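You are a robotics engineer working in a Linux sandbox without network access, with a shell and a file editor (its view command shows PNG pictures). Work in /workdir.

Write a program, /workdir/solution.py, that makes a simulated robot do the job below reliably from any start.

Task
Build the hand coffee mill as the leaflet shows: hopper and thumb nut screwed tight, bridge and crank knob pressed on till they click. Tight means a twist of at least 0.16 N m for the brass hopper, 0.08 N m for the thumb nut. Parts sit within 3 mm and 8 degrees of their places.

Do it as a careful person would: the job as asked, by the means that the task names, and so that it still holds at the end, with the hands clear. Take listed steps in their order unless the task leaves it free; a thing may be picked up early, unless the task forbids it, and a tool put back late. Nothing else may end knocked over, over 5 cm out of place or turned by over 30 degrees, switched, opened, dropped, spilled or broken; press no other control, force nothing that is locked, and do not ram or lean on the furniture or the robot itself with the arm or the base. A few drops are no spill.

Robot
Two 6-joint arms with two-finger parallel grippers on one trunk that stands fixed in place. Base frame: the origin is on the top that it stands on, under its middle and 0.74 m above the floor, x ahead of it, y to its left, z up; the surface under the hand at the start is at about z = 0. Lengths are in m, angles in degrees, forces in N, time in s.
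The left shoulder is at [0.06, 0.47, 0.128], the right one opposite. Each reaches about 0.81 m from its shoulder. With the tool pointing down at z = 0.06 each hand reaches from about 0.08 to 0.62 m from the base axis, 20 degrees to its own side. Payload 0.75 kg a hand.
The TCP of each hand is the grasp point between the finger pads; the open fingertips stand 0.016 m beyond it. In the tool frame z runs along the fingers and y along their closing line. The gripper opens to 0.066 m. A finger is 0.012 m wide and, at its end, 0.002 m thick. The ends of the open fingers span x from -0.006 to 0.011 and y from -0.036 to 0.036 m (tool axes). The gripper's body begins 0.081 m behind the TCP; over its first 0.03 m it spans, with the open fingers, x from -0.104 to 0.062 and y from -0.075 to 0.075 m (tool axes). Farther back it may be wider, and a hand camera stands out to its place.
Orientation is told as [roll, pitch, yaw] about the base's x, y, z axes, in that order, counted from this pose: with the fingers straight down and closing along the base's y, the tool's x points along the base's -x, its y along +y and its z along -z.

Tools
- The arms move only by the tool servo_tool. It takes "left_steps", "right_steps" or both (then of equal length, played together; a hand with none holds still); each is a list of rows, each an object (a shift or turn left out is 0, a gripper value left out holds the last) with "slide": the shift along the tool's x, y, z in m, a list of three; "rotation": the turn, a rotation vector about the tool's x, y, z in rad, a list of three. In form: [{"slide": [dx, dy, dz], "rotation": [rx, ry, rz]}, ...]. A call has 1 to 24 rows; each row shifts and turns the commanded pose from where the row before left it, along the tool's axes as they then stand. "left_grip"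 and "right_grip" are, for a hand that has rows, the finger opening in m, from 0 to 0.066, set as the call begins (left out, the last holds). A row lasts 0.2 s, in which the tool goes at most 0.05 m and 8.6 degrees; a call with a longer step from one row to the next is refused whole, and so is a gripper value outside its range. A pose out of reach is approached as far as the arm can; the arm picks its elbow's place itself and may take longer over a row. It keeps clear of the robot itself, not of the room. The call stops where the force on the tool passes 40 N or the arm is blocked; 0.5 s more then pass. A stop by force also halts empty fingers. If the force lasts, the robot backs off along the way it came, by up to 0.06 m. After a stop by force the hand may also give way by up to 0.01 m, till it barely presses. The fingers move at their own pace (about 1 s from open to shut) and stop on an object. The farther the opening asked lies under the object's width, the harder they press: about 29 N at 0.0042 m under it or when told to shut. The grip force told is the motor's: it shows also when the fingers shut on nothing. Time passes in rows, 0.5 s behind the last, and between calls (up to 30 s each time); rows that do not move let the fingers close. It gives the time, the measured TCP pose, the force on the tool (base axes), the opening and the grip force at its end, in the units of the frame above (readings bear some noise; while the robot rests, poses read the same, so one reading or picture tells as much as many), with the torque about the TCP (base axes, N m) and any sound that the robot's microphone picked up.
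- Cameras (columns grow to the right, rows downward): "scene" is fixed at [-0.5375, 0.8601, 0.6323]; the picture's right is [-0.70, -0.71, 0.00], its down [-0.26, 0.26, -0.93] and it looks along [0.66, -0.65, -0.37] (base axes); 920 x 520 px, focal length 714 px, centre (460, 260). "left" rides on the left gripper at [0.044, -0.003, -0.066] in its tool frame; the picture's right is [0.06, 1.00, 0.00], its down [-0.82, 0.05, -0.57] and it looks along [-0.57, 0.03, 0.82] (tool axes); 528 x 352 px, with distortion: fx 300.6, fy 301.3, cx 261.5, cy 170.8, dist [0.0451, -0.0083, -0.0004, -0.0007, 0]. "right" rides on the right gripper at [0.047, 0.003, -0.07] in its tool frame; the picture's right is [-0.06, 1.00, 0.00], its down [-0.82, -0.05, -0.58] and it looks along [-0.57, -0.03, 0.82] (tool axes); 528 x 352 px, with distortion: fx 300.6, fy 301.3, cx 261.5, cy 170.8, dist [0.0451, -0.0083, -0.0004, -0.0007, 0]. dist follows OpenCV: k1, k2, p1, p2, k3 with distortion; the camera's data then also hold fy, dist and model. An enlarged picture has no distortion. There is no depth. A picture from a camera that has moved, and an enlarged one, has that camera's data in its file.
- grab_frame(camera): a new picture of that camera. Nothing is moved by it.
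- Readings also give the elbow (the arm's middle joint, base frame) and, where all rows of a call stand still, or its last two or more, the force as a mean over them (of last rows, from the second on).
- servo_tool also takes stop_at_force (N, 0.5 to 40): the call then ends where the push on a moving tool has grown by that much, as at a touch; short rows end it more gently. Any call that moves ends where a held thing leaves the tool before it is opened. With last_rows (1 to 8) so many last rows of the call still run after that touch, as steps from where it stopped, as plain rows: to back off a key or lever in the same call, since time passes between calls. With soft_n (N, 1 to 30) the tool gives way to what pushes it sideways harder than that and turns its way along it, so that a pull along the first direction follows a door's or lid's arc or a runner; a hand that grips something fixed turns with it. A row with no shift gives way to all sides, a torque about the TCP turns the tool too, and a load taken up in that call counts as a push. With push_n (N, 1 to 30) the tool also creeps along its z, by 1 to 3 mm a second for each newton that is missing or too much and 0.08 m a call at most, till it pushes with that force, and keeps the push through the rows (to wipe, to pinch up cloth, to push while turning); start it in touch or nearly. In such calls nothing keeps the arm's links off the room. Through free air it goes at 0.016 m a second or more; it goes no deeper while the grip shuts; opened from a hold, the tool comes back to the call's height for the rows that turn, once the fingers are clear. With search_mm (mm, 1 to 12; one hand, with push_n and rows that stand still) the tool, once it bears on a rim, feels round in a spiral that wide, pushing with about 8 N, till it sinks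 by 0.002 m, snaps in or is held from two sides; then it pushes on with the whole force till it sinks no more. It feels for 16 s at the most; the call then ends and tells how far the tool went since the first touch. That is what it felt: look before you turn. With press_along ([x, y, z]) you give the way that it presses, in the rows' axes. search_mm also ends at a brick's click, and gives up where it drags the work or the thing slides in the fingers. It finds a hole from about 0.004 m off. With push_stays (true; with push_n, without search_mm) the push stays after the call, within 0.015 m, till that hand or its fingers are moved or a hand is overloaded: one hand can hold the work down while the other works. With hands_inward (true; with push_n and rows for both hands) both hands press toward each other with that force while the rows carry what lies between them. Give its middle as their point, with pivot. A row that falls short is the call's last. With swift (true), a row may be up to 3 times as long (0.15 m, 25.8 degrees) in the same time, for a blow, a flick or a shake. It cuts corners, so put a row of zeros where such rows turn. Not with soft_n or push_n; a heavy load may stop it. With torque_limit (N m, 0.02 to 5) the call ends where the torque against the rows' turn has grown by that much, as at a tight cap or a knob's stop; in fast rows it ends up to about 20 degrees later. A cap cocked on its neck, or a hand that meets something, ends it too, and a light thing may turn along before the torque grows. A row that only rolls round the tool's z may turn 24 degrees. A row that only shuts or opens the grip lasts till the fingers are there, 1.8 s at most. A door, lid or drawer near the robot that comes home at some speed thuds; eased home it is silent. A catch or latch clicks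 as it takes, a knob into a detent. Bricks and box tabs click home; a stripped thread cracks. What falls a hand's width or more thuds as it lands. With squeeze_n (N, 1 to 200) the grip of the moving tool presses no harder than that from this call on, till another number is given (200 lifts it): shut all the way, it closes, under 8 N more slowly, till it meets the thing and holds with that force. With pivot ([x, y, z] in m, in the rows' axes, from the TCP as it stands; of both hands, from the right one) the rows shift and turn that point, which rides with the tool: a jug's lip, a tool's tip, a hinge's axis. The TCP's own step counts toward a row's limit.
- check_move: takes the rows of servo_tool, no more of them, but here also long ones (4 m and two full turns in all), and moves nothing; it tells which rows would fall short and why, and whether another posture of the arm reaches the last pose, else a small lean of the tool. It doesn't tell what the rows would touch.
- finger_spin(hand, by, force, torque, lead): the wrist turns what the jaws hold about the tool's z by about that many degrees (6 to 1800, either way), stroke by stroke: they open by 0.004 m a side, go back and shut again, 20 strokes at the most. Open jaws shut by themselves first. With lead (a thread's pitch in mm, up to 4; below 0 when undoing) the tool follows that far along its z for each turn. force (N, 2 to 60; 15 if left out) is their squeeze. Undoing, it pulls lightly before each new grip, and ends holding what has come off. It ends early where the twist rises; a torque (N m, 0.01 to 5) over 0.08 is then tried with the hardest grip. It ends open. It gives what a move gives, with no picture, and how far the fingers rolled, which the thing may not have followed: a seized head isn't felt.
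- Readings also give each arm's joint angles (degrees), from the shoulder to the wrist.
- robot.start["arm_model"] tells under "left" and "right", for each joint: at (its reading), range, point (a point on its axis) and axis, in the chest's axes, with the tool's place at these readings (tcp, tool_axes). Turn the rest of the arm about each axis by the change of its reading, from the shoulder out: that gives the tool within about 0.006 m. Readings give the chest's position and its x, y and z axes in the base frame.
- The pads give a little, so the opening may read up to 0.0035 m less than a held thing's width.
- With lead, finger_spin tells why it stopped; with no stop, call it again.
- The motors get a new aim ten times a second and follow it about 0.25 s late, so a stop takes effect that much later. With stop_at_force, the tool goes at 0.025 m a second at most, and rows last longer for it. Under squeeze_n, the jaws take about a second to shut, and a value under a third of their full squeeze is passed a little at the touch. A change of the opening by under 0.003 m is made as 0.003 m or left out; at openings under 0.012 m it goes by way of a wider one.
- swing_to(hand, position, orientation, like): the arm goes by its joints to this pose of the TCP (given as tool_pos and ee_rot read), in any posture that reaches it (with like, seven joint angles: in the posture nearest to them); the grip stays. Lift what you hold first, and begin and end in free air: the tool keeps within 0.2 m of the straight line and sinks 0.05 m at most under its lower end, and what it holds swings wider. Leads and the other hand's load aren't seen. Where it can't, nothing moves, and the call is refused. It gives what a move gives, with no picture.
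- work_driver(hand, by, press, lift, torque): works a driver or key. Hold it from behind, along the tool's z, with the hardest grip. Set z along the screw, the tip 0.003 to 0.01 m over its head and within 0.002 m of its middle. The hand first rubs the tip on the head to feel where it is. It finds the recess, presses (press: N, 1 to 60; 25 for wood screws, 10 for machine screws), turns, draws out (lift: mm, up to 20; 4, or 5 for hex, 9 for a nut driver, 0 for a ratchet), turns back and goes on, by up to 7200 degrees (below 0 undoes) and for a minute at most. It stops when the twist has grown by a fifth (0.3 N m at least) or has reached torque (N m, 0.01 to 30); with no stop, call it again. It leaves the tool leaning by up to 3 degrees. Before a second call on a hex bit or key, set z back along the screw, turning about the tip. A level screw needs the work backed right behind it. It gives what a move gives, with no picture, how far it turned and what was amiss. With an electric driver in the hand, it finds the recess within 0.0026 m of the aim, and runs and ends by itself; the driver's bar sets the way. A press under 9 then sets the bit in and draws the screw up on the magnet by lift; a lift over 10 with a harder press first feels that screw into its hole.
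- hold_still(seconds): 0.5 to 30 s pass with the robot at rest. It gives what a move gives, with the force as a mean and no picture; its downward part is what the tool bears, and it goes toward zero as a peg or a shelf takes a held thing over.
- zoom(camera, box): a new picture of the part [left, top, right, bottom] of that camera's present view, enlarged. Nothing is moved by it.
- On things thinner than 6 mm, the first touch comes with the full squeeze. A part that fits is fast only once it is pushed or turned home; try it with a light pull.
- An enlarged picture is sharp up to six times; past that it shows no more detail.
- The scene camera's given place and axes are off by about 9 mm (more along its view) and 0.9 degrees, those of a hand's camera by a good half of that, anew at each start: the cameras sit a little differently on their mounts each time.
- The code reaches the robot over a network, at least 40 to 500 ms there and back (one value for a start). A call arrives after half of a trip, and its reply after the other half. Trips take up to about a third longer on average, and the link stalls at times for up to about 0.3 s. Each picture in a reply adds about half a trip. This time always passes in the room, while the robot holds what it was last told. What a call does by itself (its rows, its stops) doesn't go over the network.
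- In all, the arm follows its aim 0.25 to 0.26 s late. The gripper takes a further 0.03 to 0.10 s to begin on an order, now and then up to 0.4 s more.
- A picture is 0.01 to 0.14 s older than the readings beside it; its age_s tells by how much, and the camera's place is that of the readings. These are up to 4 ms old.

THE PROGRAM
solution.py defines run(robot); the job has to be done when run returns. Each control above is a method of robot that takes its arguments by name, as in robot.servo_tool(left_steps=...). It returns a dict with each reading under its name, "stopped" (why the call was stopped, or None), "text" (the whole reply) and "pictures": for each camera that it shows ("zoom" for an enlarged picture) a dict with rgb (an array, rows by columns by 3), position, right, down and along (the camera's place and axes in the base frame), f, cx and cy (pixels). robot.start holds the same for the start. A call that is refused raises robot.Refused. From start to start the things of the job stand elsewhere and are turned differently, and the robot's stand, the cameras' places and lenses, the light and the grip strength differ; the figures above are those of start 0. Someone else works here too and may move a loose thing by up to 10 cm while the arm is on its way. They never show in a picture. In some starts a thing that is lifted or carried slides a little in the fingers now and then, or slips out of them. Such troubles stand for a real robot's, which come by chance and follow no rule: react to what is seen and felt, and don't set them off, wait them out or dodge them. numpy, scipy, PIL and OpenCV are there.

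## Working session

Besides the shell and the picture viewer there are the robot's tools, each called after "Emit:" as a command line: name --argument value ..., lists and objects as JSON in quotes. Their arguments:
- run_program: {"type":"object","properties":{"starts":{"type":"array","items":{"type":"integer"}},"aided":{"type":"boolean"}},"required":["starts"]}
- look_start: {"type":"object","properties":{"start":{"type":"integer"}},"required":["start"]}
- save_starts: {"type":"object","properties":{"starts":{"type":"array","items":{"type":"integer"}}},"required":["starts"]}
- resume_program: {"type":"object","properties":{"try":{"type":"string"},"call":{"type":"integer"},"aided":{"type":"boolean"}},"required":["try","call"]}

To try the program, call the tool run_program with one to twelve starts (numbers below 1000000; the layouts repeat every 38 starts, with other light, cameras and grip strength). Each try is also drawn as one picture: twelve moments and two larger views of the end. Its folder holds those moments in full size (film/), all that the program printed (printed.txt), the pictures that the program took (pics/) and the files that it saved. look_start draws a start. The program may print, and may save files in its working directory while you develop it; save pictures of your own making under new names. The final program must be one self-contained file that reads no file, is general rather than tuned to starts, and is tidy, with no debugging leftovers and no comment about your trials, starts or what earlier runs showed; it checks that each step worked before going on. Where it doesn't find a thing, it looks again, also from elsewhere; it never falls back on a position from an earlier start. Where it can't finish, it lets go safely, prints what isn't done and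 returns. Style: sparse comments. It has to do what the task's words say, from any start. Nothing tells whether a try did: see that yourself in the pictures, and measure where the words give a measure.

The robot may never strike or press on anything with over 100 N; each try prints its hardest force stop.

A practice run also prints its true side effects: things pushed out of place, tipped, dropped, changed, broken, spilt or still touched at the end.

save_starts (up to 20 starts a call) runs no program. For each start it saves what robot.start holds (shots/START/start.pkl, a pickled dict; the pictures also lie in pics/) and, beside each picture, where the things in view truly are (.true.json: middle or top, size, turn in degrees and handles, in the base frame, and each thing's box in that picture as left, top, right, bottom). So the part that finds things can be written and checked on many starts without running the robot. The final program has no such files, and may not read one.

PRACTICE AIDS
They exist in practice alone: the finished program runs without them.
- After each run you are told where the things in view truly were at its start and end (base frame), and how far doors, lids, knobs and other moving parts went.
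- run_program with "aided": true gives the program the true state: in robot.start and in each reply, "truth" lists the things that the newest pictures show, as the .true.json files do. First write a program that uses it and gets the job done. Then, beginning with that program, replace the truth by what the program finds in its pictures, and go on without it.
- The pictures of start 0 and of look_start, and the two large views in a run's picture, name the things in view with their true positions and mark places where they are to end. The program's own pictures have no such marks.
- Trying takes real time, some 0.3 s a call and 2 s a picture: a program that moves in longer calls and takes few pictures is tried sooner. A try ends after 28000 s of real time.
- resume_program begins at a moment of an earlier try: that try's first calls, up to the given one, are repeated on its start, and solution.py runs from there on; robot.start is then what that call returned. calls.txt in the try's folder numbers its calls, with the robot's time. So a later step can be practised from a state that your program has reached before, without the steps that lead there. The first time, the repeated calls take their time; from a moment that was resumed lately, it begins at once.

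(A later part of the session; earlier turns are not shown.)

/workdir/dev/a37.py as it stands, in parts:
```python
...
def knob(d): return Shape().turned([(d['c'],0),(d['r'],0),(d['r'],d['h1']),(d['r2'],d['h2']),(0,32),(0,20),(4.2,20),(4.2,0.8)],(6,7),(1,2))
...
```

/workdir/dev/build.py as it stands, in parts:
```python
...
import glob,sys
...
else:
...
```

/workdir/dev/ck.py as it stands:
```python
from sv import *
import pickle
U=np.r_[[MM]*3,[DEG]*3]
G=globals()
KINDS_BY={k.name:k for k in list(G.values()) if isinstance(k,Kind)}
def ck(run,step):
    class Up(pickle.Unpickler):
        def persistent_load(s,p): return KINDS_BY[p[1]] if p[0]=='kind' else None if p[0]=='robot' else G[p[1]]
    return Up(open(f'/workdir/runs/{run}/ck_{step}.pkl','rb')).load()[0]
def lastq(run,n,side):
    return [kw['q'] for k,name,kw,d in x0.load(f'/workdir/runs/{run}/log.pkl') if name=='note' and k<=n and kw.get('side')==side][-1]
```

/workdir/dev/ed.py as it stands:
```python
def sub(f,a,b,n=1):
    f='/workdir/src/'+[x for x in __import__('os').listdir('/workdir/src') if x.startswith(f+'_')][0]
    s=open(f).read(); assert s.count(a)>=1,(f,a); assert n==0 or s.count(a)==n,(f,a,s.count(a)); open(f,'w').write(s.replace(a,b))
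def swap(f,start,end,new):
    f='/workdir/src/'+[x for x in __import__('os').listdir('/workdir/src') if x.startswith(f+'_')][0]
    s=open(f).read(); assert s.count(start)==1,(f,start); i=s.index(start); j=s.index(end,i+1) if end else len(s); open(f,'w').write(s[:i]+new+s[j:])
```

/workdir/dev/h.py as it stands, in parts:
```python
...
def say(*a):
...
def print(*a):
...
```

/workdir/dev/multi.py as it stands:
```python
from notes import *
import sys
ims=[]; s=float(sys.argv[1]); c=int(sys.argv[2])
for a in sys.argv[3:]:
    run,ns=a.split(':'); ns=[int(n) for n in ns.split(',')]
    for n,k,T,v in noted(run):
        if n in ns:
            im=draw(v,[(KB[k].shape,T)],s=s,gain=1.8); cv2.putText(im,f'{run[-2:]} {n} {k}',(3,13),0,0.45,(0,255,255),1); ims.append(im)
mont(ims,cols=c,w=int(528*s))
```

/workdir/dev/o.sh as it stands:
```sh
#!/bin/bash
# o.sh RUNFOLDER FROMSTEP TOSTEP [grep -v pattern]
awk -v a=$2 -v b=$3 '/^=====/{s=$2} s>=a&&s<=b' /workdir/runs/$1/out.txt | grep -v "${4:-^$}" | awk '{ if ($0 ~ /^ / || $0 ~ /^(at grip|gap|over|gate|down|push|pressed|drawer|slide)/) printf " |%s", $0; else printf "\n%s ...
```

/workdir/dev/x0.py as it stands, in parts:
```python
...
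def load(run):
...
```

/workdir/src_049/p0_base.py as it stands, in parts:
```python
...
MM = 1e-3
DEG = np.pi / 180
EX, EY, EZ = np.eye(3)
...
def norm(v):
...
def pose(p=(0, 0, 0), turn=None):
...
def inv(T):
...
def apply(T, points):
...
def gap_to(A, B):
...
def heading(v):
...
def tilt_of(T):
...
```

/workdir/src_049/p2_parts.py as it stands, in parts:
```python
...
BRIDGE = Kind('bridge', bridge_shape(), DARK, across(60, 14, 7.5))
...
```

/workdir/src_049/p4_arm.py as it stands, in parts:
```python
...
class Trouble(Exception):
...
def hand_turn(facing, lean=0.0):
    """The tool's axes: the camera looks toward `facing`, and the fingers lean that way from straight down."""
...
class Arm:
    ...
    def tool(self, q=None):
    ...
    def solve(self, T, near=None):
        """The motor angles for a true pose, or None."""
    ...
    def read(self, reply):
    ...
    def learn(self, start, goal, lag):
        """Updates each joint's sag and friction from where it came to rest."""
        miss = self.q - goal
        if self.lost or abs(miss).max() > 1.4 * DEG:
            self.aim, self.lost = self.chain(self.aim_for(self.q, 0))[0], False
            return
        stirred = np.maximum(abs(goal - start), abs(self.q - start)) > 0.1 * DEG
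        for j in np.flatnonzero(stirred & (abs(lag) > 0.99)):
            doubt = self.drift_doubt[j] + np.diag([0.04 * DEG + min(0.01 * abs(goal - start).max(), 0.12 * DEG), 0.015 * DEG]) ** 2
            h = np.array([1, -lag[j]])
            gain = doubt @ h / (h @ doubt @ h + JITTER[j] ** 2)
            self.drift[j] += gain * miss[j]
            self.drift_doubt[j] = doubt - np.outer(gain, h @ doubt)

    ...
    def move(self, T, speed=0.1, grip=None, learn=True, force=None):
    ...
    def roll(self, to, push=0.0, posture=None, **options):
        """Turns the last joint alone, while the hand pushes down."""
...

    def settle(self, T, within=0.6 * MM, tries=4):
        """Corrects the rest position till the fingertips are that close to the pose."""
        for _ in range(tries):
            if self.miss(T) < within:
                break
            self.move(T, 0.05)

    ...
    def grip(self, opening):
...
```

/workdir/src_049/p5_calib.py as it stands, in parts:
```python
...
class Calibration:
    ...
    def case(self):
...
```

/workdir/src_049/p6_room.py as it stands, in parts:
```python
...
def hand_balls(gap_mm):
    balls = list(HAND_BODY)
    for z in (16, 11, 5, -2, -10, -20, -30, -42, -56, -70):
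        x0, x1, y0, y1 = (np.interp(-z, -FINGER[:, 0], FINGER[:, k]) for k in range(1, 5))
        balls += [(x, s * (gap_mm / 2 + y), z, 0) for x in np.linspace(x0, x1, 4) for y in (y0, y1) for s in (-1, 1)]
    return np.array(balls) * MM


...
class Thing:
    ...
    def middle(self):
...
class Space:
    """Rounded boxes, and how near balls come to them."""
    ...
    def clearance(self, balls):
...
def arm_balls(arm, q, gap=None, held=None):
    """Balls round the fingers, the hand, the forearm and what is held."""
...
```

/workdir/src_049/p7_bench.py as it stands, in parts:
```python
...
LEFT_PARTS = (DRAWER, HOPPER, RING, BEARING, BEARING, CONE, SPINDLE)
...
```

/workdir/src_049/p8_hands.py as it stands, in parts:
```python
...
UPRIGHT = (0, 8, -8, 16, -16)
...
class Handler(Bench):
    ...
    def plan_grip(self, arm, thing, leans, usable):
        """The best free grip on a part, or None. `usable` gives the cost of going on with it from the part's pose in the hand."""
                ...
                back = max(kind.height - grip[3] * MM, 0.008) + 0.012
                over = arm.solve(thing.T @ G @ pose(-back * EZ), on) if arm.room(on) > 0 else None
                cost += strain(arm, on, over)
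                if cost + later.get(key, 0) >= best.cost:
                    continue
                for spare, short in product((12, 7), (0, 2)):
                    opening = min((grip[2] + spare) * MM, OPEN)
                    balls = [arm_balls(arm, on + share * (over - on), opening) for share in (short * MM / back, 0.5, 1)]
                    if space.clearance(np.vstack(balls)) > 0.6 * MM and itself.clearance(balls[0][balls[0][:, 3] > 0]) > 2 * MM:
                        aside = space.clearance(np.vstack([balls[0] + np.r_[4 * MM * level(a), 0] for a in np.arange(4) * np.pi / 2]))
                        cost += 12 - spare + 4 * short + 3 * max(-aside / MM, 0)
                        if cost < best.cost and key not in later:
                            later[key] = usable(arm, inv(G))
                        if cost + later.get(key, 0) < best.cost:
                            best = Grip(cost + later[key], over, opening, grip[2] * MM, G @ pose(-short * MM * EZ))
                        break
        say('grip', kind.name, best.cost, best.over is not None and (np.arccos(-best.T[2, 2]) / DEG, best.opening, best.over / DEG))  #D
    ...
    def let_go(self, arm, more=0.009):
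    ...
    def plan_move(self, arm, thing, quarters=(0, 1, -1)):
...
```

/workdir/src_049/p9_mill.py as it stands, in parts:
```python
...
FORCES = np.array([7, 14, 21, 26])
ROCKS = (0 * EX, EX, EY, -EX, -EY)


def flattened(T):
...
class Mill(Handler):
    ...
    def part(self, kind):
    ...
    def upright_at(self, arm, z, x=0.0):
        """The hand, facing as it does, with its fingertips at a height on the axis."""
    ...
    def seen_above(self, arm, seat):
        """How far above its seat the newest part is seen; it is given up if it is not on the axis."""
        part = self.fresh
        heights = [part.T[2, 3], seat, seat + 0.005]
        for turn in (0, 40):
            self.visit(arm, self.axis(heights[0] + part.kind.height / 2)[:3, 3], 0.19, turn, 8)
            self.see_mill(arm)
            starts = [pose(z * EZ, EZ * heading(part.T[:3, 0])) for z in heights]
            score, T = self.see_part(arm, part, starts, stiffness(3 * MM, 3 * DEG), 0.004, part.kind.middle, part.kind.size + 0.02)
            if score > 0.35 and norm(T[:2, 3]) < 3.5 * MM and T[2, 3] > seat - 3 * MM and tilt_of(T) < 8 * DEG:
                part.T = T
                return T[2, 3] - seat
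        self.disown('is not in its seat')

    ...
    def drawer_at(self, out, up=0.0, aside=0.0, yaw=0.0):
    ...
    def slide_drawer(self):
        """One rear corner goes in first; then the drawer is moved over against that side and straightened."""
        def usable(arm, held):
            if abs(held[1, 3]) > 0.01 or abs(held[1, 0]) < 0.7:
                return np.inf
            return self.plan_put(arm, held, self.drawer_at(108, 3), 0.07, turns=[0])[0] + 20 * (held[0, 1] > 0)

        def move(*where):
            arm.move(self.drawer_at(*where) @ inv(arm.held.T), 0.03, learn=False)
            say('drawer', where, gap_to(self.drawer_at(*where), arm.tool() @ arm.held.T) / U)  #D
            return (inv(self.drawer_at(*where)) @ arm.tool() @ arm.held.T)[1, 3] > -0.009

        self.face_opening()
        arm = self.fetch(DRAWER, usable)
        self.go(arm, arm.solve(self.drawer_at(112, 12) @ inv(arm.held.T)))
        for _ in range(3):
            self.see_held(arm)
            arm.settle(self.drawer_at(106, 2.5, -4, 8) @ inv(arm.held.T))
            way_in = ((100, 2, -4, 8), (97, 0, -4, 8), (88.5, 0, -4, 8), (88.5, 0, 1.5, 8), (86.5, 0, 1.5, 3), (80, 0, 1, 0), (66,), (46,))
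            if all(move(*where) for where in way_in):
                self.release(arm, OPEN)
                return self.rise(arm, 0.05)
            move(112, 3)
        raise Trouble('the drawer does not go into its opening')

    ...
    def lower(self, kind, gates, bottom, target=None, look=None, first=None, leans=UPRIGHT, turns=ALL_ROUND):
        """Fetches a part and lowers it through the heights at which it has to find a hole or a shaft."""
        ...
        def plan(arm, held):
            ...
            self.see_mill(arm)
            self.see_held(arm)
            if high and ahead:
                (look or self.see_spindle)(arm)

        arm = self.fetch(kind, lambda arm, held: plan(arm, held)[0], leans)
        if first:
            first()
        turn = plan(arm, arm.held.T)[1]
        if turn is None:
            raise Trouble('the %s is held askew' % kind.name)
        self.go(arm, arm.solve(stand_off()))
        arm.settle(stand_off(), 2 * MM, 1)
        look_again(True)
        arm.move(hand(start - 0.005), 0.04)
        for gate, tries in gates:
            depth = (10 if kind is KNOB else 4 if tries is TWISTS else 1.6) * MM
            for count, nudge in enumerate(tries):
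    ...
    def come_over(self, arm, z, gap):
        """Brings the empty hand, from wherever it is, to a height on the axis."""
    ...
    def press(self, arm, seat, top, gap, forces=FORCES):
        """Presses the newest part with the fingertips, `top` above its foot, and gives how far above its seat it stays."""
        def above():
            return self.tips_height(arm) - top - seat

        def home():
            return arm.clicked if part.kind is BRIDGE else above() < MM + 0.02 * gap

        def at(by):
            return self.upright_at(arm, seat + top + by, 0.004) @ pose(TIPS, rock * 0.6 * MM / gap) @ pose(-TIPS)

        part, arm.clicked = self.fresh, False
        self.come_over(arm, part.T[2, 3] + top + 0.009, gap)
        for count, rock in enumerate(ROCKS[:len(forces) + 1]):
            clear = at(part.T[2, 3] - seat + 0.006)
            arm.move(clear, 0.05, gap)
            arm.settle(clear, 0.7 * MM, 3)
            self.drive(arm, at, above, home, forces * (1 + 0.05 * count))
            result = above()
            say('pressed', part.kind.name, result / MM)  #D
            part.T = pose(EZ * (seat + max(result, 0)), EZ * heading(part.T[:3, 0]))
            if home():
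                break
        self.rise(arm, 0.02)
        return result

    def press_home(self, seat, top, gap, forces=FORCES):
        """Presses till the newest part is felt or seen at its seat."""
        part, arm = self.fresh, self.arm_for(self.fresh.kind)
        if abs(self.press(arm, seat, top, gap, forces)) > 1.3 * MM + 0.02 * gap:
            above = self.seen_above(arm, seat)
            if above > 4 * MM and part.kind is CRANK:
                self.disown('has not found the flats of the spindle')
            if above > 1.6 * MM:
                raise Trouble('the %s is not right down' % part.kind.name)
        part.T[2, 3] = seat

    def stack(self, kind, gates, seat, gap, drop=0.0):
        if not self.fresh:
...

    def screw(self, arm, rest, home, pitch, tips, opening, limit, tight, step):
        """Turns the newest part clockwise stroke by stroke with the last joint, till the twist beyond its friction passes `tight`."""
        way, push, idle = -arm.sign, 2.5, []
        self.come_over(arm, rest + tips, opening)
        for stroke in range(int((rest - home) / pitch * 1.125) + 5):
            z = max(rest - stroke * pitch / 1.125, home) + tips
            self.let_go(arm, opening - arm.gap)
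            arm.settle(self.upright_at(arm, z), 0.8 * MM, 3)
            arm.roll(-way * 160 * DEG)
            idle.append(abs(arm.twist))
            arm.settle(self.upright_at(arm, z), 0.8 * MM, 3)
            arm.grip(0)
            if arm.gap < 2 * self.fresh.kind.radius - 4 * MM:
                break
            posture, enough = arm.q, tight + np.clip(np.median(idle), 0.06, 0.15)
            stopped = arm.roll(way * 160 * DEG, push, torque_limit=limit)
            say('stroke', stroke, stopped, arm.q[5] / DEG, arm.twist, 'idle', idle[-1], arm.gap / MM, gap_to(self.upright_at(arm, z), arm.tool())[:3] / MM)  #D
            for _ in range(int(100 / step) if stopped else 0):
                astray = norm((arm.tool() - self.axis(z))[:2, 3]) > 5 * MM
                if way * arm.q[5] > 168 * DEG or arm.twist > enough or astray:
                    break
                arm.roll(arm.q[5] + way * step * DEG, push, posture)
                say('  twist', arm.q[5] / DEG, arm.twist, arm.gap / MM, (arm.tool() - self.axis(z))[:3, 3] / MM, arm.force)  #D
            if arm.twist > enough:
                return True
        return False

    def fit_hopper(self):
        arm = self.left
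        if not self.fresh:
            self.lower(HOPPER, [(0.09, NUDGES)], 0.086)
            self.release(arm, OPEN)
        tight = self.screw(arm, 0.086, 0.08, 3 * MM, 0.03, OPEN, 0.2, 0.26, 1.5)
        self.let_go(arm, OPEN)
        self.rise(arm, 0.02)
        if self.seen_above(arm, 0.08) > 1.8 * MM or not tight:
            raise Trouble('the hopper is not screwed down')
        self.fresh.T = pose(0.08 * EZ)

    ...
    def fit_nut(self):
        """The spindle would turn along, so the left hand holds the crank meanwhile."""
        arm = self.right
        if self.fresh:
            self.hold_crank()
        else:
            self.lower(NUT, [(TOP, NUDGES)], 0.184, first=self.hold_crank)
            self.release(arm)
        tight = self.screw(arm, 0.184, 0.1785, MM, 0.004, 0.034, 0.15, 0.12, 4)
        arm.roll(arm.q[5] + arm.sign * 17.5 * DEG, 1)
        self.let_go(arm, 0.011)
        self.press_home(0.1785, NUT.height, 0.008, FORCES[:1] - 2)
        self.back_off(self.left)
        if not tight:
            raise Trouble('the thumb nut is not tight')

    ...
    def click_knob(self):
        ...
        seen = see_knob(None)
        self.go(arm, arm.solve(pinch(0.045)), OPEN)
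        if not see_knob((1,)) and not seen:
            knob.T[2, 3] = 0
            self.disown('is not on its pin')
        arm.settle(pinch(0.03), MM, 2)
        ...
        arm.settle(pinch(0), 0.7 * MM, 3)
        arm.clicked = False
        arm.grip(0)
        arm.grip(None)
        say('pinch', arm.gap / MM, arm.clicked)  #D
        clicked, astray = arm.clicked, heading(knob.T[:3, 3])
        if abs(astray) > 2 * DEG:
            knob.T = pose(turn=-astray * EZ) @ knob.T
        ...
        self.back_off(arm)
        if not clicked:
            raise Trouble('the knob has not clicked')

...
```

```bash
cd /workdir/dev && cat > t20.py <<'EOF'
from sv import *
import sys
from scipy.spatial.transform import Rotation
for run in sys.argv[1:]:
    prev={}; d2={'left':[],'right':[]}
    for n,name,kw,d in x0.load(f'/workdir/runs/{run}/log.pkl'):
        if name!='servo_tool': continue
        for s in d2:
            if s+'_torque' in d:
                if s+'_steps' not in kw and s in prev and prev[s][1]: d2[s].append(np.array(d[s+'_torque'])-prev[s][0])
                prev[s]=(np.array(d[s+'_torque']), s+'_steps' not in kw)
    print(run,{s:(np.std(v,0)/2**.5).round(3).tolist() if v else None for s,v in d2.items()},[len(v) for v in d2.values()])
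EOF
python3 t20.py 049_start104 049_start98 049_start105; python3 - <<'EOF'
import sys; sys.path.insert(0,'/workdir/dev')
import x0
L=x0.load('/workdir/runs/049_start104/log.pkl')
k=[i for i,(n,name,kw,d) in enumerate(L) if name=='servo_tool' and 'torque_limit' in kw][-1]
for n,name,kw,d in L[k:k+3]:
    if name=='servo_tool': print(n,d['text'][:900],'\n')
EOF
```

```text
049_start104 {'left': [0.022, 0.022, 0.02], 'right': [0.022, 0.022, 0.022]} [350, 450]
049_start98 {'left': [0.021, 0.023, 0.022], 'right': [0.02, 0.02, 0.022]} [338, 369]
049_start105 {'left': [0.023, 0.023, 0.022], 'right': [0.021, 0.021, 0.021]} [349, 383]
908 time: 1877.9
left_tool_pos: [0.1933, 0.0894, 0.1775]
left_ee_rot: [12.0, 79.1, 93.5]
left_ft_force: [0.2, -0.1, -0.3]
left_torque: [0.01, 0.05, -0.03]
left_finger_gap: 0.0135
left_gripper_force: 0.0
left_joint angles: [48.8, -3.6, 0.0, 139.9, 113.7, 55.2, 42.3]
left_elbow: [0.0869, 0.44, 0.4309]
right_tool_pos: [0.1896, 0.0158, 0.1975]
right_ee_rot: [-0.8, 2.7, -147.8]
right_ft_force: [3.2, 11.2, 6.5]
right_torque: [-0.18, 0.14, -0.12]
right_finger_gap: 0.0228
right_gripper_force: 32.9
right_joint angles: [75.6, 28.6, 0.0, 54.8, -1.4, 94.0, -136.8]
right_elbow: [0.109, -0.28, 0.3631]
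right joints allow a turn about the tool's z of: [310.0, -30.0]
chest position: [0.0001, 0.0001, 0.1281]
chest axes: [[1.0, 0.0, 0.0], [0.0, 1.0, 0.0], [0.0, 0.0, 1.0]]
stopped in row 5 (right hand): the torque grew by the amount asked; the commanded pose is now the measured one 

909 time: 1879.6
left_tool_pos: [0.1934, 0.0894, 0.1776]
left_ee_rot: [12.3, 79.2, 93.8]
left_ft_force: [0.6, 0.0, 0.9]
left_mean force: [1.04, -0.02, 0.72]
left_torque: [0.04, 0.03, -0.03]
left_finger_gap: 0.0135
left_gripper_force: 0.2
left_joint angles: [48.8, -3.6, 0.0, 139.9, 113.8, 55.2, 42.3]
left_elbow: [0.0869, 0.44, 0.4309]
right_tool_pos: [0.1897, 0.0148, 0.1988]
right_ee_rot: [-1.3, 3.1, -151.8]
right_ft_force: [4.1, 20.5, 0.5]
right_mean force: [3.47, 19.04, 1.5]
right_torque: [-0.04, 0.08, 0.15]
right_finger_gap: 0.0228
right_gripper_force: 33.4
right_joint angles: [75.6, 27.8, 0.0, 55.9, -1.5, 93.2, -132.8]
right_elbow: [0.108, -0.283, 0.366]
right joints allow a turn about the tool's z of: [300.0, -40.0]
chest position: [0.0001, 0.0001, 0.1281]
chest axes: [[1.0, 0.0, 0.0], [0.0, 1.0, 0.0], [0.0, 0.0, 1.0]] 

910 time: 1881.3
left_tool_pos: [0.1936, 0.0893, 0.1778]
left_ee_rot: [12.5, 79.2, 94.1]
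left_ft_force: [1.5, -1.1, 1.4]
left_mean force: [0.99, -0.54, 0.62]
left_torque: [0.02, 0.02, -0.03]
left_finger_gap: 0.0135
left_gripper_force: 0.1
left_joint angles: [48.8, -3.6, 0.0, 139.9, 113.9, 55.2, 42.3]
left_elbow: [0.0869, 0.44, 0.4309]
right_tool_pos: [0.1897, 0.0146, 0.1991]
right_ee_rot: [-1.5, 3.0, -155.9]
right_ft_force: [1.9, 10.2, -3.0]
right_mean force: [1.66, 10.27, -3.3]
right_torque: [0.24, 0.1, 0.16]
right_finger_gap: 0.0228
right_gripper_force: 33.1
right_joint angles: [75.6, 27.8, 0.0, 56.0, -1.5, 93.2, -128.7]
right_elbow: [0.108, -0.283, 0.366]
right joints allow a turn about the tool's z of: [300.0, -40.0]
chest position: [0.0001, 0.0001, 0.1281]
chest axes: [[1.0, 0.0, 0.0], [0.0, 1.0, 0.0], [0.0, 0.0, 1.0]] 
```

```bash
cd /workdir && python3 dev/calls.py 049_start107 252 260 | cut -c1-330; for s in 94 98 104 105; do awk '/^=====/{s=$2} s==14' runs/049_start$s/out.txt | grep -E "^  twist" | sed 's/  twist//' | awk '{printf "%s%s%s F%d; ", $4,$5 "," ,$6, $7}' | cut -c1-420; echo; done; cd dev; python3 multi.py 0.9 3 049_start107:251,253,266
```

```text
252 l 14 {'left_grip': 0.034} p [250.9 122.2  50.8] r [13.3, -10.3, 24.6] F [0.5, 2.4, 2.6] T [-0.38, 0.04, -0.07] gap 0.0336 0.0  
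254 l 4 {} p [250.3 123.1  51.3] r [13.8, -10.9, 25.1] F [3.3, -4.5, 2.8] T [-0.24, 0.12, 0.04] gap 0.0333 0.1  
255 l 4 {} p [250.1 123.3  51.4] r [13.9, -10.9, 25.1] F [-0.2, 3.5, 1.0] T [-0.31, -0.08, -0.01] gap 0.0336 0.0  
256 l 4 {} p [250.2 123.2  51.3] r [13.7, -10.9, 25.1] F [2.4, 2.0, 2.5] T [-0.34, -0.07, -0.13] gap 0.0336 0.1  
257 l 8 {} p [251.1 121.   48.6] r [11.2, -10.9, 25.5] F [-2.4, 6.1, 26.7] T [-1.93, -0.07, -0.19] gap 0.0313 0.0  
258 l 8 {} p [250.8 121.8  48.5] r [11.4, -10.5, 25.2] F [-1.4, 5.2, 1.6] T [-0.5, 0.0, -0.14] gap 0.0333 0.0 stopped in row 4 (left hand): the force on the tool passed its limit at 51 N (the readings are from after the stop); the commanded pose is now the measured one 
259 l 1 {'left_grip': 0.04530000000000001} p [251.4 122.6  49.5] r [11.4, -10.5, 25.3] F [-1.8, 1.5, 4.7] T [-0.5, -0.22, -0.15] gap 0.0441 0.0  
260 l 8 {} p [251.7 121.8  72.5] r [11.2, -10.6, 25.5] F [-0.2, 0.8, -1.2] T [0.06, -0.05, 0.02] gap 0.0455 0.0  
[-0.70.1,17.9] F7; [-0.7-0.0,18.4] F7; [-0.8-0.2,18.7] F7; [-0.9-0.2,19.0] F8; [-0.8-0.2,19.2] F10; [-0.7-0.2,19.6] F10; [-0.7-0.2,19.8] F10; [-0.3-0.4,20.0] F9; [-0.4-0.3,19.6] F11; [-0.5-0.3,19.8] F12; [-0.2-0.2,20.0] F11; [-0.2-0.2,19.8] F15; [-0.5-0.7,20.4] F7; [-0.5-0.4,20.7] F6; [-1.5-0.3,20.7] F6; [-1.7-0.2,20.7] F11; [-1.9-0.2,20.9] F16; 

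[-1.60.7,15.8] F12; [-1.50.6,16.0] F8; [-1.40.6,16.4] F8; [-1.40.4,16.7] F11; [-1.30.4,16.9] F11; [-1.10.3,17.0] F14; [-1.00.3,17.2] F14; [-0.90.6,17.4] F13; [-0.80.6,17.9] F11; [-0.50.1,18.3] F16; [-0.6-0.1,18.4] F12; [-0.5-0.1,18.8] F8; [-0.4-0.1,19.1] F8; [-0.3-0.2,19.6] F9; [-0.7-0.2,19.8] F9; [-0.90.2,19.8] F6; [-1.60.8,19.9] F7; [-1.91.1,19.8] F9; [-1.71.1,19.7] F10; [-1.61.1,19.7] F7; 

[-0.3-1.1,17.8] F20; [-0.3-1.3,18.1] F10; [-0.1-1.2,18.3] F16; [0.2-1.3,18.2] F18; [-0.2-1.5,18.1] F13; [0.0-1.5,18.4] F13; [0.2-1.7,19.1] F8; [0.9-2.0,19.5] F7; [0.6-2.4,20.3] F10; [0.5-2.4,20.6] F11; [0.5-2.4,20.3] F7; [0.2-2.4,20.8] F14; [0.1-2.2,20.8] F16; 

[-2.5-0.8,17.1] F18; [-2.5-0.8,17.0] F19; [-2.6-0.8,17.1] F15; [-2.6-0.8,17.3] F16; [-2.7-0.7,17.5] F15; [-2.7-0.7,17.6] F15; [-2.8-0.8,18.0] F9; [-2.6-0.8,18.2] F16; [-2.6-0.9,18.5] F9; [-2.6-0.9,18.7] F15; [-2.7-0.8,19.7] F12; [-3.0-0.8,20.4] F8; [-3.0-0.7,20.6] F9; [-3.0-0.7,20.9] F9; [-3.0-0.5,20.9] F17; 
```

View /tmp/a.png

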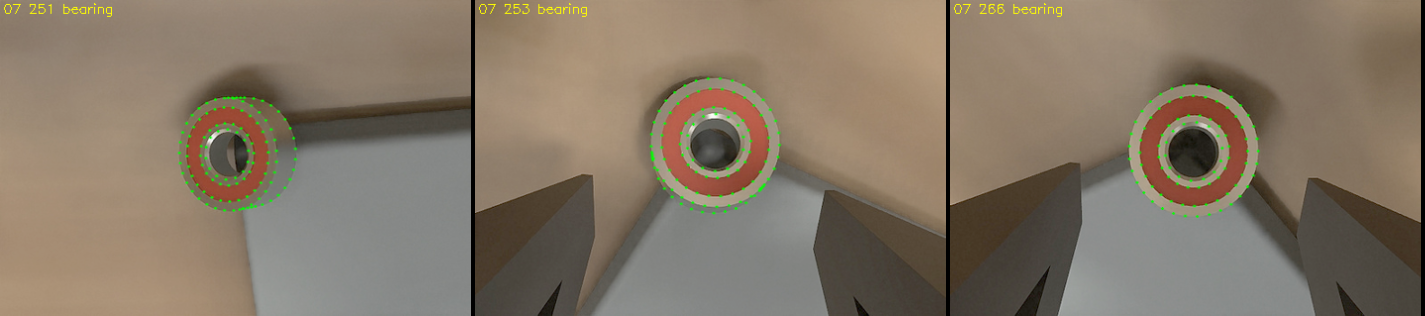

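```bash
cd /workdir/dev && cat > t21.py <<'EOF'
from ck import *
m=ck('049_start107',4); arm=m.left
L=x0.load('/workdir/runs/049_start107/log.pkl')
for n,name,kw,d in L:
    if name=='servo_tool' and n in (256,257,258):
        arm.read(d); T=arm.tool()
        print(n,'tool',(T[:3,3]/MM).round(1),'gap',arm.gap, 'clear',round(Space(m.case.solids).clearance(arm_balls(arm,arm.q,0.034))/MM,1))
        for z in (0.076,):
            for x,y in ((1,1),(1,-1),(-1,1),(-1,-1)):
                p=apply(m.case.T,(0.056*x,0.056*y,z)); print('   corner',(p/MM).round(),(apply(inv(T),p)/MM).round(1))
print(m.case.T.round(3))
print([ (t.kind.name,(t.middle/MM).round()) for t in m.loose])
EOF
python3 t21.py; ls ../runs/049_start107/film | head -20
```

```text
256 tool [249.8 115.5  48.8] gap 0.0336 clear 3.1
   corner [139.  55.  76.] [119.3  11.7 -48.8]
   corner [251.  58.  76.] [ 22.1 -43.3 -40.8]
   corner [142. -57.  76.] [170.8 -83.5 -77.5]
   corner [254. -54.  76.] [  73.6 -138.5  -69.6]
257 tool [250.7 113.2  46.3] gap 0.0313 clear 3.3
   corner [139.  55.  76.] [118.7  13.2 -50.6]
   corner [251.  58.  76.] [ 21.8 -42.1 -40.8]
   corner [142. -57.  76.] [170.9 -82.8 -75.2]
   corner [254. -54.  76.] [  74.  -138.1  -65.3]
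258 tool [250.4 114.   46.3] gap 0.0333 clear 3.0
   corner [139.  55.  76.] [119.2  11.8 -50.2]
   corner [251.  58.  76.] [ 21.9 -42.9 -41.1]
   corner [142. -57.  76.] [171.  -84.5 -74.7]
   corner [254. -54.  76.] [  73.7 -139.1  -65.6]
[[-0.03 -1.    0.    0.2 ]
 [ 1.   -0.03  0.    0.  ]
 [-0.    0.    1.   -0.  ]
 [ 0.    0.    0.    1.  ]]
[('spacer', array([ 287., -297.,   13.])), ('crank knob', array([ 383., -388.,   25.])), ('thumb nut', array([ 345., -303.,   16.])), ('crank', array([ 381., -223.,   28.])), ('bridge', array([ 267., -189.,   16.])), ('lid', array([  85., -251.,    6.])), ('cone burr', array([397., 271.,  19.])), ('bearing', array([249., 123.,  11.])), ('bearing', array([197., 195.,   4.])), ('ring burr', array([346., 202.,  22.])), ('hopper', array([494., 265.,  40.])), ('spindle', array([462., 352.,  72.]))]
00_0s.png
01_79s.png
02_194s.png
03_433s.png
04_735s.png
05_925s.png
06_1139s.png
07_1554s.png
08_1836s.png
09_2151s.png
10_2397s.png
11_2425s.png
```

```bash
cd /workdir && W=520 dev/o.sh 049_start105 8 8 "^stroke\|twist" | cut -c1-520; echo; W=420 dev/o.sh 049_start106 3 3; echo; W=1100 dev/o.sh 049_start111 3 3 | grep -v "^grip\|^examined" ;  grep -c . runs/049_start111/out.txt; awk '/^=====/{s=$2} s==3' runs/049_start111/out.txt | grep -E "^(drawer|!!| held|grip|gap)" | cut -c1-110 | head -50
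```

```text
===== 8 the hopper call 408 t 1187 | see#410 hopper 0.63 
examined hopper 0.63 0 1 hopper [492.8 145.2 40.4] 0.91
grip hopper 0.188 (0.00 0.066 [36.7 42.1 50.4 0.3 88.8 5.1]) | see#412 hopper 0.49 172 [0.03 0.09 0.59 -0.21 -0.28 -0.00] |at grip [-0.58 -0.15 -0.01] |gap 59.6 | held#420 hopper 0.45 216 [0.20 0.02 0.15 0.03 -0.19 -0.00]
!! 421 Trouble: the left arm stopped in row 7 (left hand): the held thing left the tool.
examined hopper 0.052
try hopper 0.35 [423.2 109.1 39.2] | see#428 hopper 0.64 
examined hopper 0.64 0 1 hopper [421.1 110.9 40.3] 0.87
grip hopper 0.108 (0.00 0.066 [44.7 33.8 65.0 0.3 82.4 -1.9]) | see#430 hopper 0.50 175 [-0.04 0.39 0.46 -0.26 -0.18 -0.01] |at grip [-0.23 0.16 -0.89] |gap 59.6 | held#436 hopper 0.46 217 [0.24 -0.07 0.28 0.02 -0.18 0.01]
!! 437 Trouble: the left arm stopped in row 6 (left hand): the held thing left the tool.
examined hopper 0.074
try hopper 0.50 [402.1 107.8 40.6] | see#444 hopper 0.63 
examined hopper 0.63 0 1 hopper [402.2 108.2 40.5] 0.91
grip hopper 0.065 (0.00 0.066 [46.4 31.3 69.3 0.3 80.6 -0.2]) | see#446 hopper 0.51 182 [-0.25 -0.09 0.75 -0.37 -0.09 -0.02] |at grip [0.24 0.56 0.09] |gap 59.6 | held#453 hopper 0.48 218 [0.40 -0.24 -0.10 -0.09 -0.35 0.00] | see#456 mill 0.76 99 [0.48 -0.17 -0.39 0.05 -0.00 0.17] | held#457 hopper 0.50 218 [-0.03 -0.04 -0.01 -0.04 -0.01 -0.00] |over 0.090 [-0.2 -1.0 4.7 -0.2 0.1 0.0] |gate 0.090 0 -2.85 |down 0.085 2.15 | see#506 mill 0.44 478 [-0.69 -0.12 0.45 -0.14 -0.03 -0.12] | built#507 hopper 0.67 165 [1.0 0
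TRUE case [186.0 1.0] y88 t0 z0..90 | drawer [17.0 0.0] y89 t0 z14..54 | spindle [0.00 0.00] y-144 t0 z59..188 | burr [1.00 0.00] y-147 t0 z86..106 | burr [0.00 0.00] y-111 t0 z80..106 | hopper [0.00 0.00] y-87 t0 z80..142


===== 3 the drawer call 154 t 693 | see#156 mill 0.79 314 [0.17 -0.70 0.64 0.15 0.37 0.03] | see#159 drawer 0.76 | knob ends [1.00 0.00]
examined drawer 0.76 0 1 drawer [209.2 344.2 28.3] 0.32
grip drawer 12.0 (8.0 0.066 [40.7 -18.5 140.3 -2.2 68.2 -1.3]) | see#161 drawer 0.68 206 [-0.88 -0.12 -0.10 0.08 0.30 -0.15] |at grip [-0.22 -0.40 -0.28] |gap 54.9 | held#167 drawer 0.66 201 [0.12 0.28 0.42 0.18 0.07 0.52]
!! 168 Trouble: the left arm stopped in row 7 (left hand): the held thing left the tool. | see#172 mill 0.80 322 [0.15 0.43 0.12 0.02 0.00 -0.02]
examined drawer 0.080
try drawer 0.54 [256.9 295.1 56.2] | see#179 drawer 0.75 | knob ends [0.00 1.00]
examined drawer 0.75 0 1 drawer [224.0 304.5 28.4] 0.92
grip drawer 9.3 (0.00 0.066 [45.9 -15.9 137.6 -2.2 60.3 6.0]) | see#181 drawer 0.66 170 [-0.02 -0.02 -0.19 0.05 0.21 0.09] |at grip [0.40 0.20 1.00] |gap 54.9 | held#188 drawer 0.69 178 [0.19 -0.19 0.13 -0.07 -0.05 -0.02] | held#191 drawer 0.65 180 [1.5 0.0 -2.2 -0.4 -3.8 -0.3] |drawer (100 2 -4 8) [-1.1 1.6 -2.5 0.4 0.2 -0.1] |drawer (97 0 -4 8) [0.59 0.23 -0.95 0.11 0.04 -0.08] |drawer (88.5 0 -4 8) [-0.33 -0.04 -0
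TRUE case [191.0 -3.0] y83 t0 z0..90 | drawer [16.0 -2.0] y83 t0 z14..54


===== 3 the drawer call 201 t 752 | see#203 mill 0.86 232 [-0.45 -0.10 -0.24 0.10 0.22 0.31] | see#206 drawer 0.76 | knob ends [1.00 0.00]
!! 255 Trouble: the drawer does not go into its opening.
TRUE case [198.0 -2.0] y89 t0 z0..90 | drawer [16.0 -1.0] y89 t0 z14..54
646
grip drawer 18.1 (8.0 0.066 [32.8 -20.7 142.3 0.6 62.2 20.6])
gap 55.0
 held#213 drawer 0.64 183 [0.74 -0.14 0.36 -0.35 -0.38 0.10]
 held#216 drawer 0.58 183 [0.04 0.12 0.02 0.07 0.46 -0.15]
drawer (100 2 -4 8) [0.5 1.3 -1.2 0.3 -0.0 0.1]
drawer (97 0 -4 8) [1.3 1.2 0.5 -0.2 0.0 0.2]
drawer (88.5 0 -4 8) [0.50 -0.03 0.48 0.06 -0.03 0.20]
drawer (88.5 0 1.50 8) [-1.14 -0.44 0.41 0.05 -0.05 0.14]
drawer (86.5 0 1.50 3) [-0.18 0.34 0.61 0.02 0.28 0.25]
drawer (80 0 1 0) [0.77 1.19 0.24 -0.04 0.07 0.08]
drawer (66) [1.7 2.0 0.6 0.1 -0.0 -0.1]
drawer (46) [14.0 2.6 1.9 -0.4 -0.9 0.8]
drawer (112 3) [-1.02 0.22 -1.21 0.12 0.15 0.08]
 held#229 drawer 0.56 183 [-0.06 0.05 -0.14 0.11 -0.03 0.05]
drawer (100 2 -4 8) [-0.38 -0.40 0.36 0.07 0.14 0.17]
drawer (97 0 -4 8) [-0.16 -0.60 0.20 -0.07 -0.21 0.09]
drawer (88.5 0 -4 8) [-0.00 -0.43 0.35 -0.04 0.04 0.21]
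drawer (88.5 0 1.50 8) [-0.73 -0.06 0.65 0.06 -0.07 0.18]
drawer (86.5 0 1.50 3) [3.2 0.8 1.4 -0.1 -0.4 0.4]
drawer (80 0 1 0) [1.2 1.7 0.5 0.2 -0.1 0.2]
drawer (66) [3.8 2.7 0.2 0.4 -0.3 0.4]
drawer (46) [13.6 2.9 1.6 -0.1 -0.9 1.0]
drawer (112 3) [-1.5 -0.9 0.3 -0.3 -0.3 0.1]
 held#242 drawer 0.57 183 [0.15 -0.02 -0.01 -0.05 -0.25 -0.04]
drawer (100 2 -4 8) [0.46 0.82 -1.01 -0.06 -0.03 0.13]
drawer (97 0 -4 8) [1.6 0.5 0.4 -0.0 -0.1 0.0]
drawer (88.5 0 -4 8) [1.2 -1.6 -0.0 -0.3 -0.2 0.1]
drawer (88.5 0 1.50 8) [0.17 -0.91 -0.18 0.02 -0.12 0.22]
drawer (86.5 0 1.50 3) [4.0 1.2 0.2 0.1 -0.4 0.4]
drawer (80 0 1 0) [3.2 2.0 -0.1 0.1 -0.2 0.1]
drawer (66) [6.5 3.0 -0.1 0.3 -0.2 0.5]
drawer (46) [13.5 2.3 1.5 -0.3 -0.7 0.8]
drawer (112 3) [0.32 0.11 -0.10 -0.02 -0.12 0.14]
!! 255 Trouble: the drawer does not go into its opening.
grip drawer 7.0 (0.00 0.066 [90.4 -13.1 137.2 -3.0 52.2 -144.4])
grip drawer 6.0 (0.00 0.066 [89.0 -14.7 138.8 -3.0 52.3 -105.7])
grip drawer 5.1 (0.00 0.066 [89.3 -16.7 140.6 -3.0 52.6 -65.5])
grip drawer 4.7 (0.00 0.066 [91.3 -18.1 141.8 -3.0 52.8 -23.5])
grip drawer 4.6 (0.00 0.066 [94.1 -18.1 141.8 -3.0 52.8 19.3])
grip drawer 5.0 (0.00 0.066 [96.1 -16.7 140.6 -3.0 52.6 61.3])
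grip drawer 5.9 (0.00 0.066 [96.4 -14.7 138.8 -2.9 52.3 101.6])
grip drawer 6.9 (0.00 0.066 [95.0 -13.1 137.2 -3.0 52.2 140.2])
grip drawer 18.0 (8.0 0.066 [88.1 7.9 113.0 6.4 54.9 88.5])
grip drawer 18.9 (8.0 0.066 [89.6 5.0 117.0 3.9 48.6 130.9])
grip drawer 6.7 (0.00 0.066 [47.7 0.5 120.3 -3.0 55.5 132.9])
grip drawer 22.0 (0.00 0.066 [46.1 1.2 119.3 -3.0 55.6 171.3])
grip drawer 7.1 (0.00 0.066 [44.3 0.9 119.8 -3.0 55.6 -150.5])
grip drawer 6.2 (0.00 0.066 [43.1 -0.5 121.5 -3.0 55.3 -111.6])
grip drawer 5.2 (0.00 0.066 [43.1 -2.2 123.6 -3.0 55.0 -71.6])
grip drawer 4.1 (0.00 0.066 [44.4 -3.6 125.1 -3.0 54.8 -30.3])
```

```bash
cd /workdir/dev && cat > t22.py <<'EOF'
from ck import *
import sys,glob,pickle
out={}
for f in sorted(glob.glob('/workdir/runs/04[79]_*/ck_3.pkl')):
    run=f.split('/')[-2]; m=ck(run,3)
    for a in m.arms: a.q=a.solve(pose((0.33, 0.39 * a.sign, 0.26), hand_turn(-0.3 * a.sign)))
    r=[]
    for t in m.loose:
        arm=m.left if t.kind in LEFT_PARTS else m.right
        g=m.plan_grip(arm,t,UPRIGHT,lambda a,h:0) if tilt_of(t.T)<0.1 else m.plan_move(arm,t)
        out[run,t.kind.name,round(t.middle[0],3)]=g.cost if g else np.inf
pickle.dump(out,open(sys.argv[1],'wb'))
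EOF
cat vz.py | head -20; time python3 t22.py /tmp/before.pkl | tail -3
```

```text
import sys,glob,os
from x0 import load,rgb,Log,Kin,qof,truth,rot_of,rpy_of
from mont import mont
for _f in sorted(glob.glob('/workdir/src/p*.py')): exec(compile(open(_f).read(),_f,'exec'))
np.set_printoptions(precision=2,suppress=True,linewidth=200)
say=lambda *a,**k:None
def mkview(p):
    q=dict(p); q['rgb']=rgb(p); return View(q)
def draw(view,items,blockers=(),s=1,gain=1.0):
    im=view.rgb[:,:,::-1].astype(np.float32)
    im=np.ascontiguousarray((255*(im/255)**(1/gain)).astype(np.uint8))
    im=cv2.resize(im,None,fx=s,fy=s,interpolation=cv2.INTER_CUBIC)
    cols=[(0,255,0),(255,0,255),(0,255,255),(255,255,0),(0,0,255)]
    for k,(sh,T) in enumerate(items):
        _,px,n,_,_=outline(view,sh,T,blockers)
        for p in px: cv2.circle(im,tuple(np.round(((p+0.5)*s-0.5)*8).astype(int)),8 if s>1 else 6,cols[k%5],-1,cv2.LINE_AA,3)
    return im
def fit_dims(build,dims,data,free=None,spreads=(4,3,2,2,1.5,1.2,1.2),prior_mm=1.0,verbose=True,sig={}):
    """data: list of [view,T,blockers]; joint fit of dims and poses"""
    free=list(dims) if free is None else free; d0=dict(dims); dims=dict(dims)
real	0m40.845s
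user	0m40.319s
sys	0m0.692s
```

```bash
cd /workdir/dev && cat > e4.py <<'EOF'
from ed import *
sub('p6', """        balls += [(x, s * (gap_mm / 2 + y), z, 0) for x in""", """        spare = np.interp(-z, (5, 30), (0, 4))
        balls += [(x, s * (gap_mm / 2 + y), z, spare) for x in""")
sub('p8', "itself.clearance(balls[0][balls[0][:, 3] > 0])", "itself.clearance(balls[0][balls[0][:, 3] > 0.01])")
sub('p4', """        miss = self.q - goal
        if self.lost or""", """        miss = self.q - goal
        if self.force > 18:
            return
        if self.lost or""")
sub('p4', '''"""Updates each joint's sag and friction from where it came to rest."""''', '''"""Updates each joint's sag and friction from where it came to rest, unless that was against something."""''')
sub('p4', "    def settle(self", '''    def mean_twist(self):
        twists = []
        for _ in range(3):
            self.read(self.robot.hold_still(seconds=0.5))
            twists.append(self.twist)
        return np.mean(twists)

    def settle(self''')
swap('p9', "    def screw(self", "    def fit_hopper", '''    def tighten(self, arm, posture, friction, aim, step):
        """Turns on in short steps till the twist beyond the joint's friction passes `aim`, and gives the most that it came to."""
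        to, most = arm.q[5], 0.0
        for _ in range(25):
            if arm.twist - friction > 0.7 * aim:
                most = max(most, arm.mean_twist() - friction)
                say('  mean', most)  #D
            to -= arm.sign * step * DEG
            if most > aim or abs(to) > 173 * DEG or norm((arm.tool() - arm.tool(posture))[:2, 3]) > 6 * MM:
                break
            arm.roll(to, SCREW_PUSH, posture)
            say('  twist', arm.q[5] / DEG, arm.twist, arm.gap / MM, (arm.tool() - arm.tool(posture))[:3, 3] / MM, arm.force)  #D
        return most

    def screw(self, arm, rest, home, pitch, tips, opening, limit, aim, step):
        """Turns the newest part clockwise stroke by stroke with the last joint. True once it is tight."""
        idle = []
        self.come_over(arm, rest + tips, opening)
        for stroke in range(int((rest - home) / pitch * 1.125) + 5):
            z = max(rest - stroke * pitch / 1.125, home) + tips
            self.let_go(arm, opening - arm.gap)
            arm.settle(self.upright_at(arm, z), 0.8 * MM, 3)
            arm.roll(arm.sign * 160 * DEG)
            idle.append(abs(arm.twist))
            arm.settle(self.upright_at(arm, z), 0.8 * MM, 3)
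            arm.grip(0)
            if arm.gap < 2 * self.fresh.kind.radius - 4 * MM:
                break
            posture, friction = arm.q, np.clip(np.median(idle), 0.08, 0.14)
            stopped = arm.roll(-arm.sign * 160 * DEG, SCREW_PUSH, torque_limit=limit)
            say('stroke', stroke, stopped, arm.q[5] / DEG, arm.twist, 'idle', idle[-1], arm.gap / MM, gap_to(self.upright_at(arm, z), arm.tool())[:3] / MM)  #D
            if (stopped or arm.twist - friction > 0.7 * aim) and self.tighten(arm, posture, friction, aim, step) > 0.8 * aim:
                return True
        return False

''')
sub('p9', "OPEN, 0.2, 0.26, 1.5)", "OPEN, 0.2, 0.27, 1)")
sub('p9', "0.034, 0.15, 0.12, 4)", "0.034, 0.15, 0.14, 4)")
sub('p9', "ROCKS = (0 * EX, EX, EY, -EX, -EY)\n", "ROCKS = (0 * EX, EX, EY, -EX, -EY)\nSCREW_PUSH = 2.5\n")
sub('p9', """        def move(*where):
            arm.move(self.drawer_at(*where) @ inv(arm.held.T), 0.03, learn=False)
""", """        def move(*where, push=0.0):
            arm.move(self.drawer_at(*where) @ inv(arm.held.T), 0.03, force=self.case.T[:3, 1] * push)
""")
sub('p9', "            if all(move(*where) for where in way_in):", "            if all(move(*where) or where[0] < 70 and move(*where, push=1.5) for where in way_in):")
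EOF
python3 e4.py; python3 t22.py /tmp/after.pkl; python3 - <<'EOF'
import pickle
a=pickle.load(open('/tmp/before.pkl','rb')); b=pickle.load(open('/tmp/after.pkl','rb'))
print(len(a),[(k,round(a[k],1),round(b[k],1)) for k in a if abs(a[k]-b[k])>0.5 or a[k]>1e9])
EOF
```

```text
310 [(('047_start84', 'drawer', np.float64(0.262)), np.float64(1.7), np.float64(6.6))]
```

```bash
cd /workdir/dev && cat > t23.py <<'EOF'
import x0,glob,numpy as np,re
for f in sorted(glob.glob('/workdir/runs/04[79]_*/log.pkl')):
    L=x0.load(f); g={'left':[],'right':[]}; cl=[]; snd=set()
    for n,name,kw,d in L:
        if name!='servo_tool': continue
        for s in g:
            if d.get(s+'_gripper_force',0)>12: g[s].append(d[s+'_gripper_force'])
        m=re.findall(r'heard[^\n]*',d['text'])
        if m:
            s='left' if 'left_steps' in kw else 'right'
            cl.append(f"{n}{s[0]}:{m[0][7:30]}:F{np.linalg.norm(d[s+'_ft_force']):.0f}/g{d[s+'_gripper_force']:.0f}")
    print(f.split('/')[-2],{s[0]:round(float(np.median(v)),1) for s,v in g.items() if v},' '.join(cl))
import pickle
print(pickle.load(open(glob.glob('/workdir/shots/*/start.pkl')[0],'rb'))['arm_model']['left']['range'])
EOF
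python3 t23.py
```

```text
047_start109 {'l': 32.9, 'r': 31.6} 
047_start78 {'l': 29.0, 'r': 29.0} 500r:snap:F11/g0 876l:snap:F2/g28
047_start79 {'l': 32.9, 'r': 32.9} 514r:snap:F13/g0 1027r:thud:F11/g0
047_start80 {'l': 32.7, 'r': 33.0} 713r:snap:F12/g0 1032r:thud:F10/g0 1132l:snap:F4/g33
047_start84 {'l': 32.9, 'r': 33.0} 564r:snap:F25/g0 930l:snap:F4/g33
047_start86 {'l': 32.9, 'r': 33.0} 534r:snap:F16/g1 911r:thud:F2/g0 1069r:thud:F2/g0
047_start87 {'l': 32.9, 'r': 32.9} 493r:snap:F13/g0 936l:snap:F2/g33
047_start88 {'l': 33.0, 'r': 32.2} 
047_start89 {'l': 32.7, 'r': 33.0} 556r:snap:F13/g0 973l:snap:F2/g33
047_start90 {'l': 31.9, 'r': 32.0} 460r:snap:F9/g0 843l:snap:F3/g32
047_start91 {'l': 30.9, 'r': 31.0} 464r:snap:F20/g0 870l:snap:F2/g31
047_start93 {'l': 32.9, 'r': 33.0} 531r:snap:F21/g1 865r:thud:F11/g0
049_start101 {'l': 27.9, 'r': 28.0} 705r:snap:F20/g0 1089l:snap:F2/g28
049_start102 {'l': 32.9, 'r': 32.9} 499r:snap:F17/g0 895l:snap:F2/g33
049_start104 {'l': 32.8, 'r': 33.0} 596r:snap:F19/g0 1005l:snap:F1/g33
049_start105 {'l': 32.9, 'r': 32.9} 543r:snap:F16/g0 939l:snap:F3/g34
049_start106 {'l': 32.9, 'r': 32.9} 486r:snap:F23/g0 863l:snap:F2/g33
049_start107 {'l': 31.1, 'r': 31.9} 898r:snap:F24/g0 1293l:snap:F4/g33
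049_start111 {'l': 33.0, 'r': 33.0} 682r:snap:F20/g0 1078l:snap:F3/g33
049_start94 {'l': 32.9, 'r': 32.9} 665r:snap:F22/g0 1034l:snap:F2/g33
049_start95 {'l': 33.0, 'r': 33.0} 524r:snap:F15/g0 900l:snap:F4/g33
049_start97 {'l': 33.0, 'r': 33.0} 605r:snap:F22/g0 1006l:snap:F2/g33
049_start98 {'l': 30.9, 'r': 31.0} 506r:snap:F14/g0 900l:snap:F3/g31
049_start99 {'l': 26.9, 'r': 26.9} 489r:snap:F17/g0 857l:snap:F2/g27
[[-175.0, 175.0], [-104.0, 70.0], [0.0, 0.0], [2.0, 178.0], [-175.0, 175.0], [-105.0, 126.0], [-175.0, 175.0]]
```

```bash
cd /workdir/dev && cat > e5.py <<'EOF'
from ed import *
sub('p9', "abs(to) > 173 * DEG", "abs(to) > 172 * DEG")
sub('p9', """        turn = plan(arm, arm.held.T)[1]
""", """        turn, arm.clicked = plan(arm, arm.held.T)[1], False
""")
sub('p9', "        part, arm.clicked = self.fresh, False\n", "        part = self.fresh\n")
sub('p9', """        arm.clicked = False
        arm.grip(0)
""", """        arm.grip(0)
""")
sub('p9', "        clicked, astray = arm.clicked, heading(knob.T[:3, 3])\n", "        astray = heading(knob.T[:3, 3])\n")
sub('p9', "        if not clicked:\n", "        if not arm.clicked:\n")
sub('p9', """        part.T[2, 3] = seat

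    def stack""", """        if part.kind is BRIDGE and not arm.clicked:
            raise Trouble('the bridge has not clicked')
        part.T[2, 3] = seat

    def stack""")
EOF
python3 e5.py; cd ..; grep -n "clicked" src/*.py | cut -c1-150
python3 dev/build.py 99
```

```text
src/p4_arm.py:57:        self.lost, self.clicked, self.parked, self.busy = False, False, False, False
src/p4_arm.py:127:            self.clicked |= 'snap' in reply['text'] or 'click' in reply['text']
src/p9_mill.py:317:        turn, arm.clicked = plan(arm, arm.held.T)[1], False
src/p9_mill.py:365:                say('push', force, above() / MM, arm.force, arm.clicked or '')  #D
src/p9_mill.py:389:            return arm.clicked if part.kind is BRIDGE else above() < MM + 0.02 * gap
src/p9_mill.py:418:        if part.kind is BRIDGE and not arm.clicked:
src/p9_mill.py:419:            raise Trouble('the bridge has not clicked')
src/p9_mill.py:567:        say('pinch', arm.gap / MM, arm.clicked)  #D
src/p9_mill.py:574:        if not arm.clicked:
src/p9_mill.py:575:            raise Trouble('the knob has not clicked')
```

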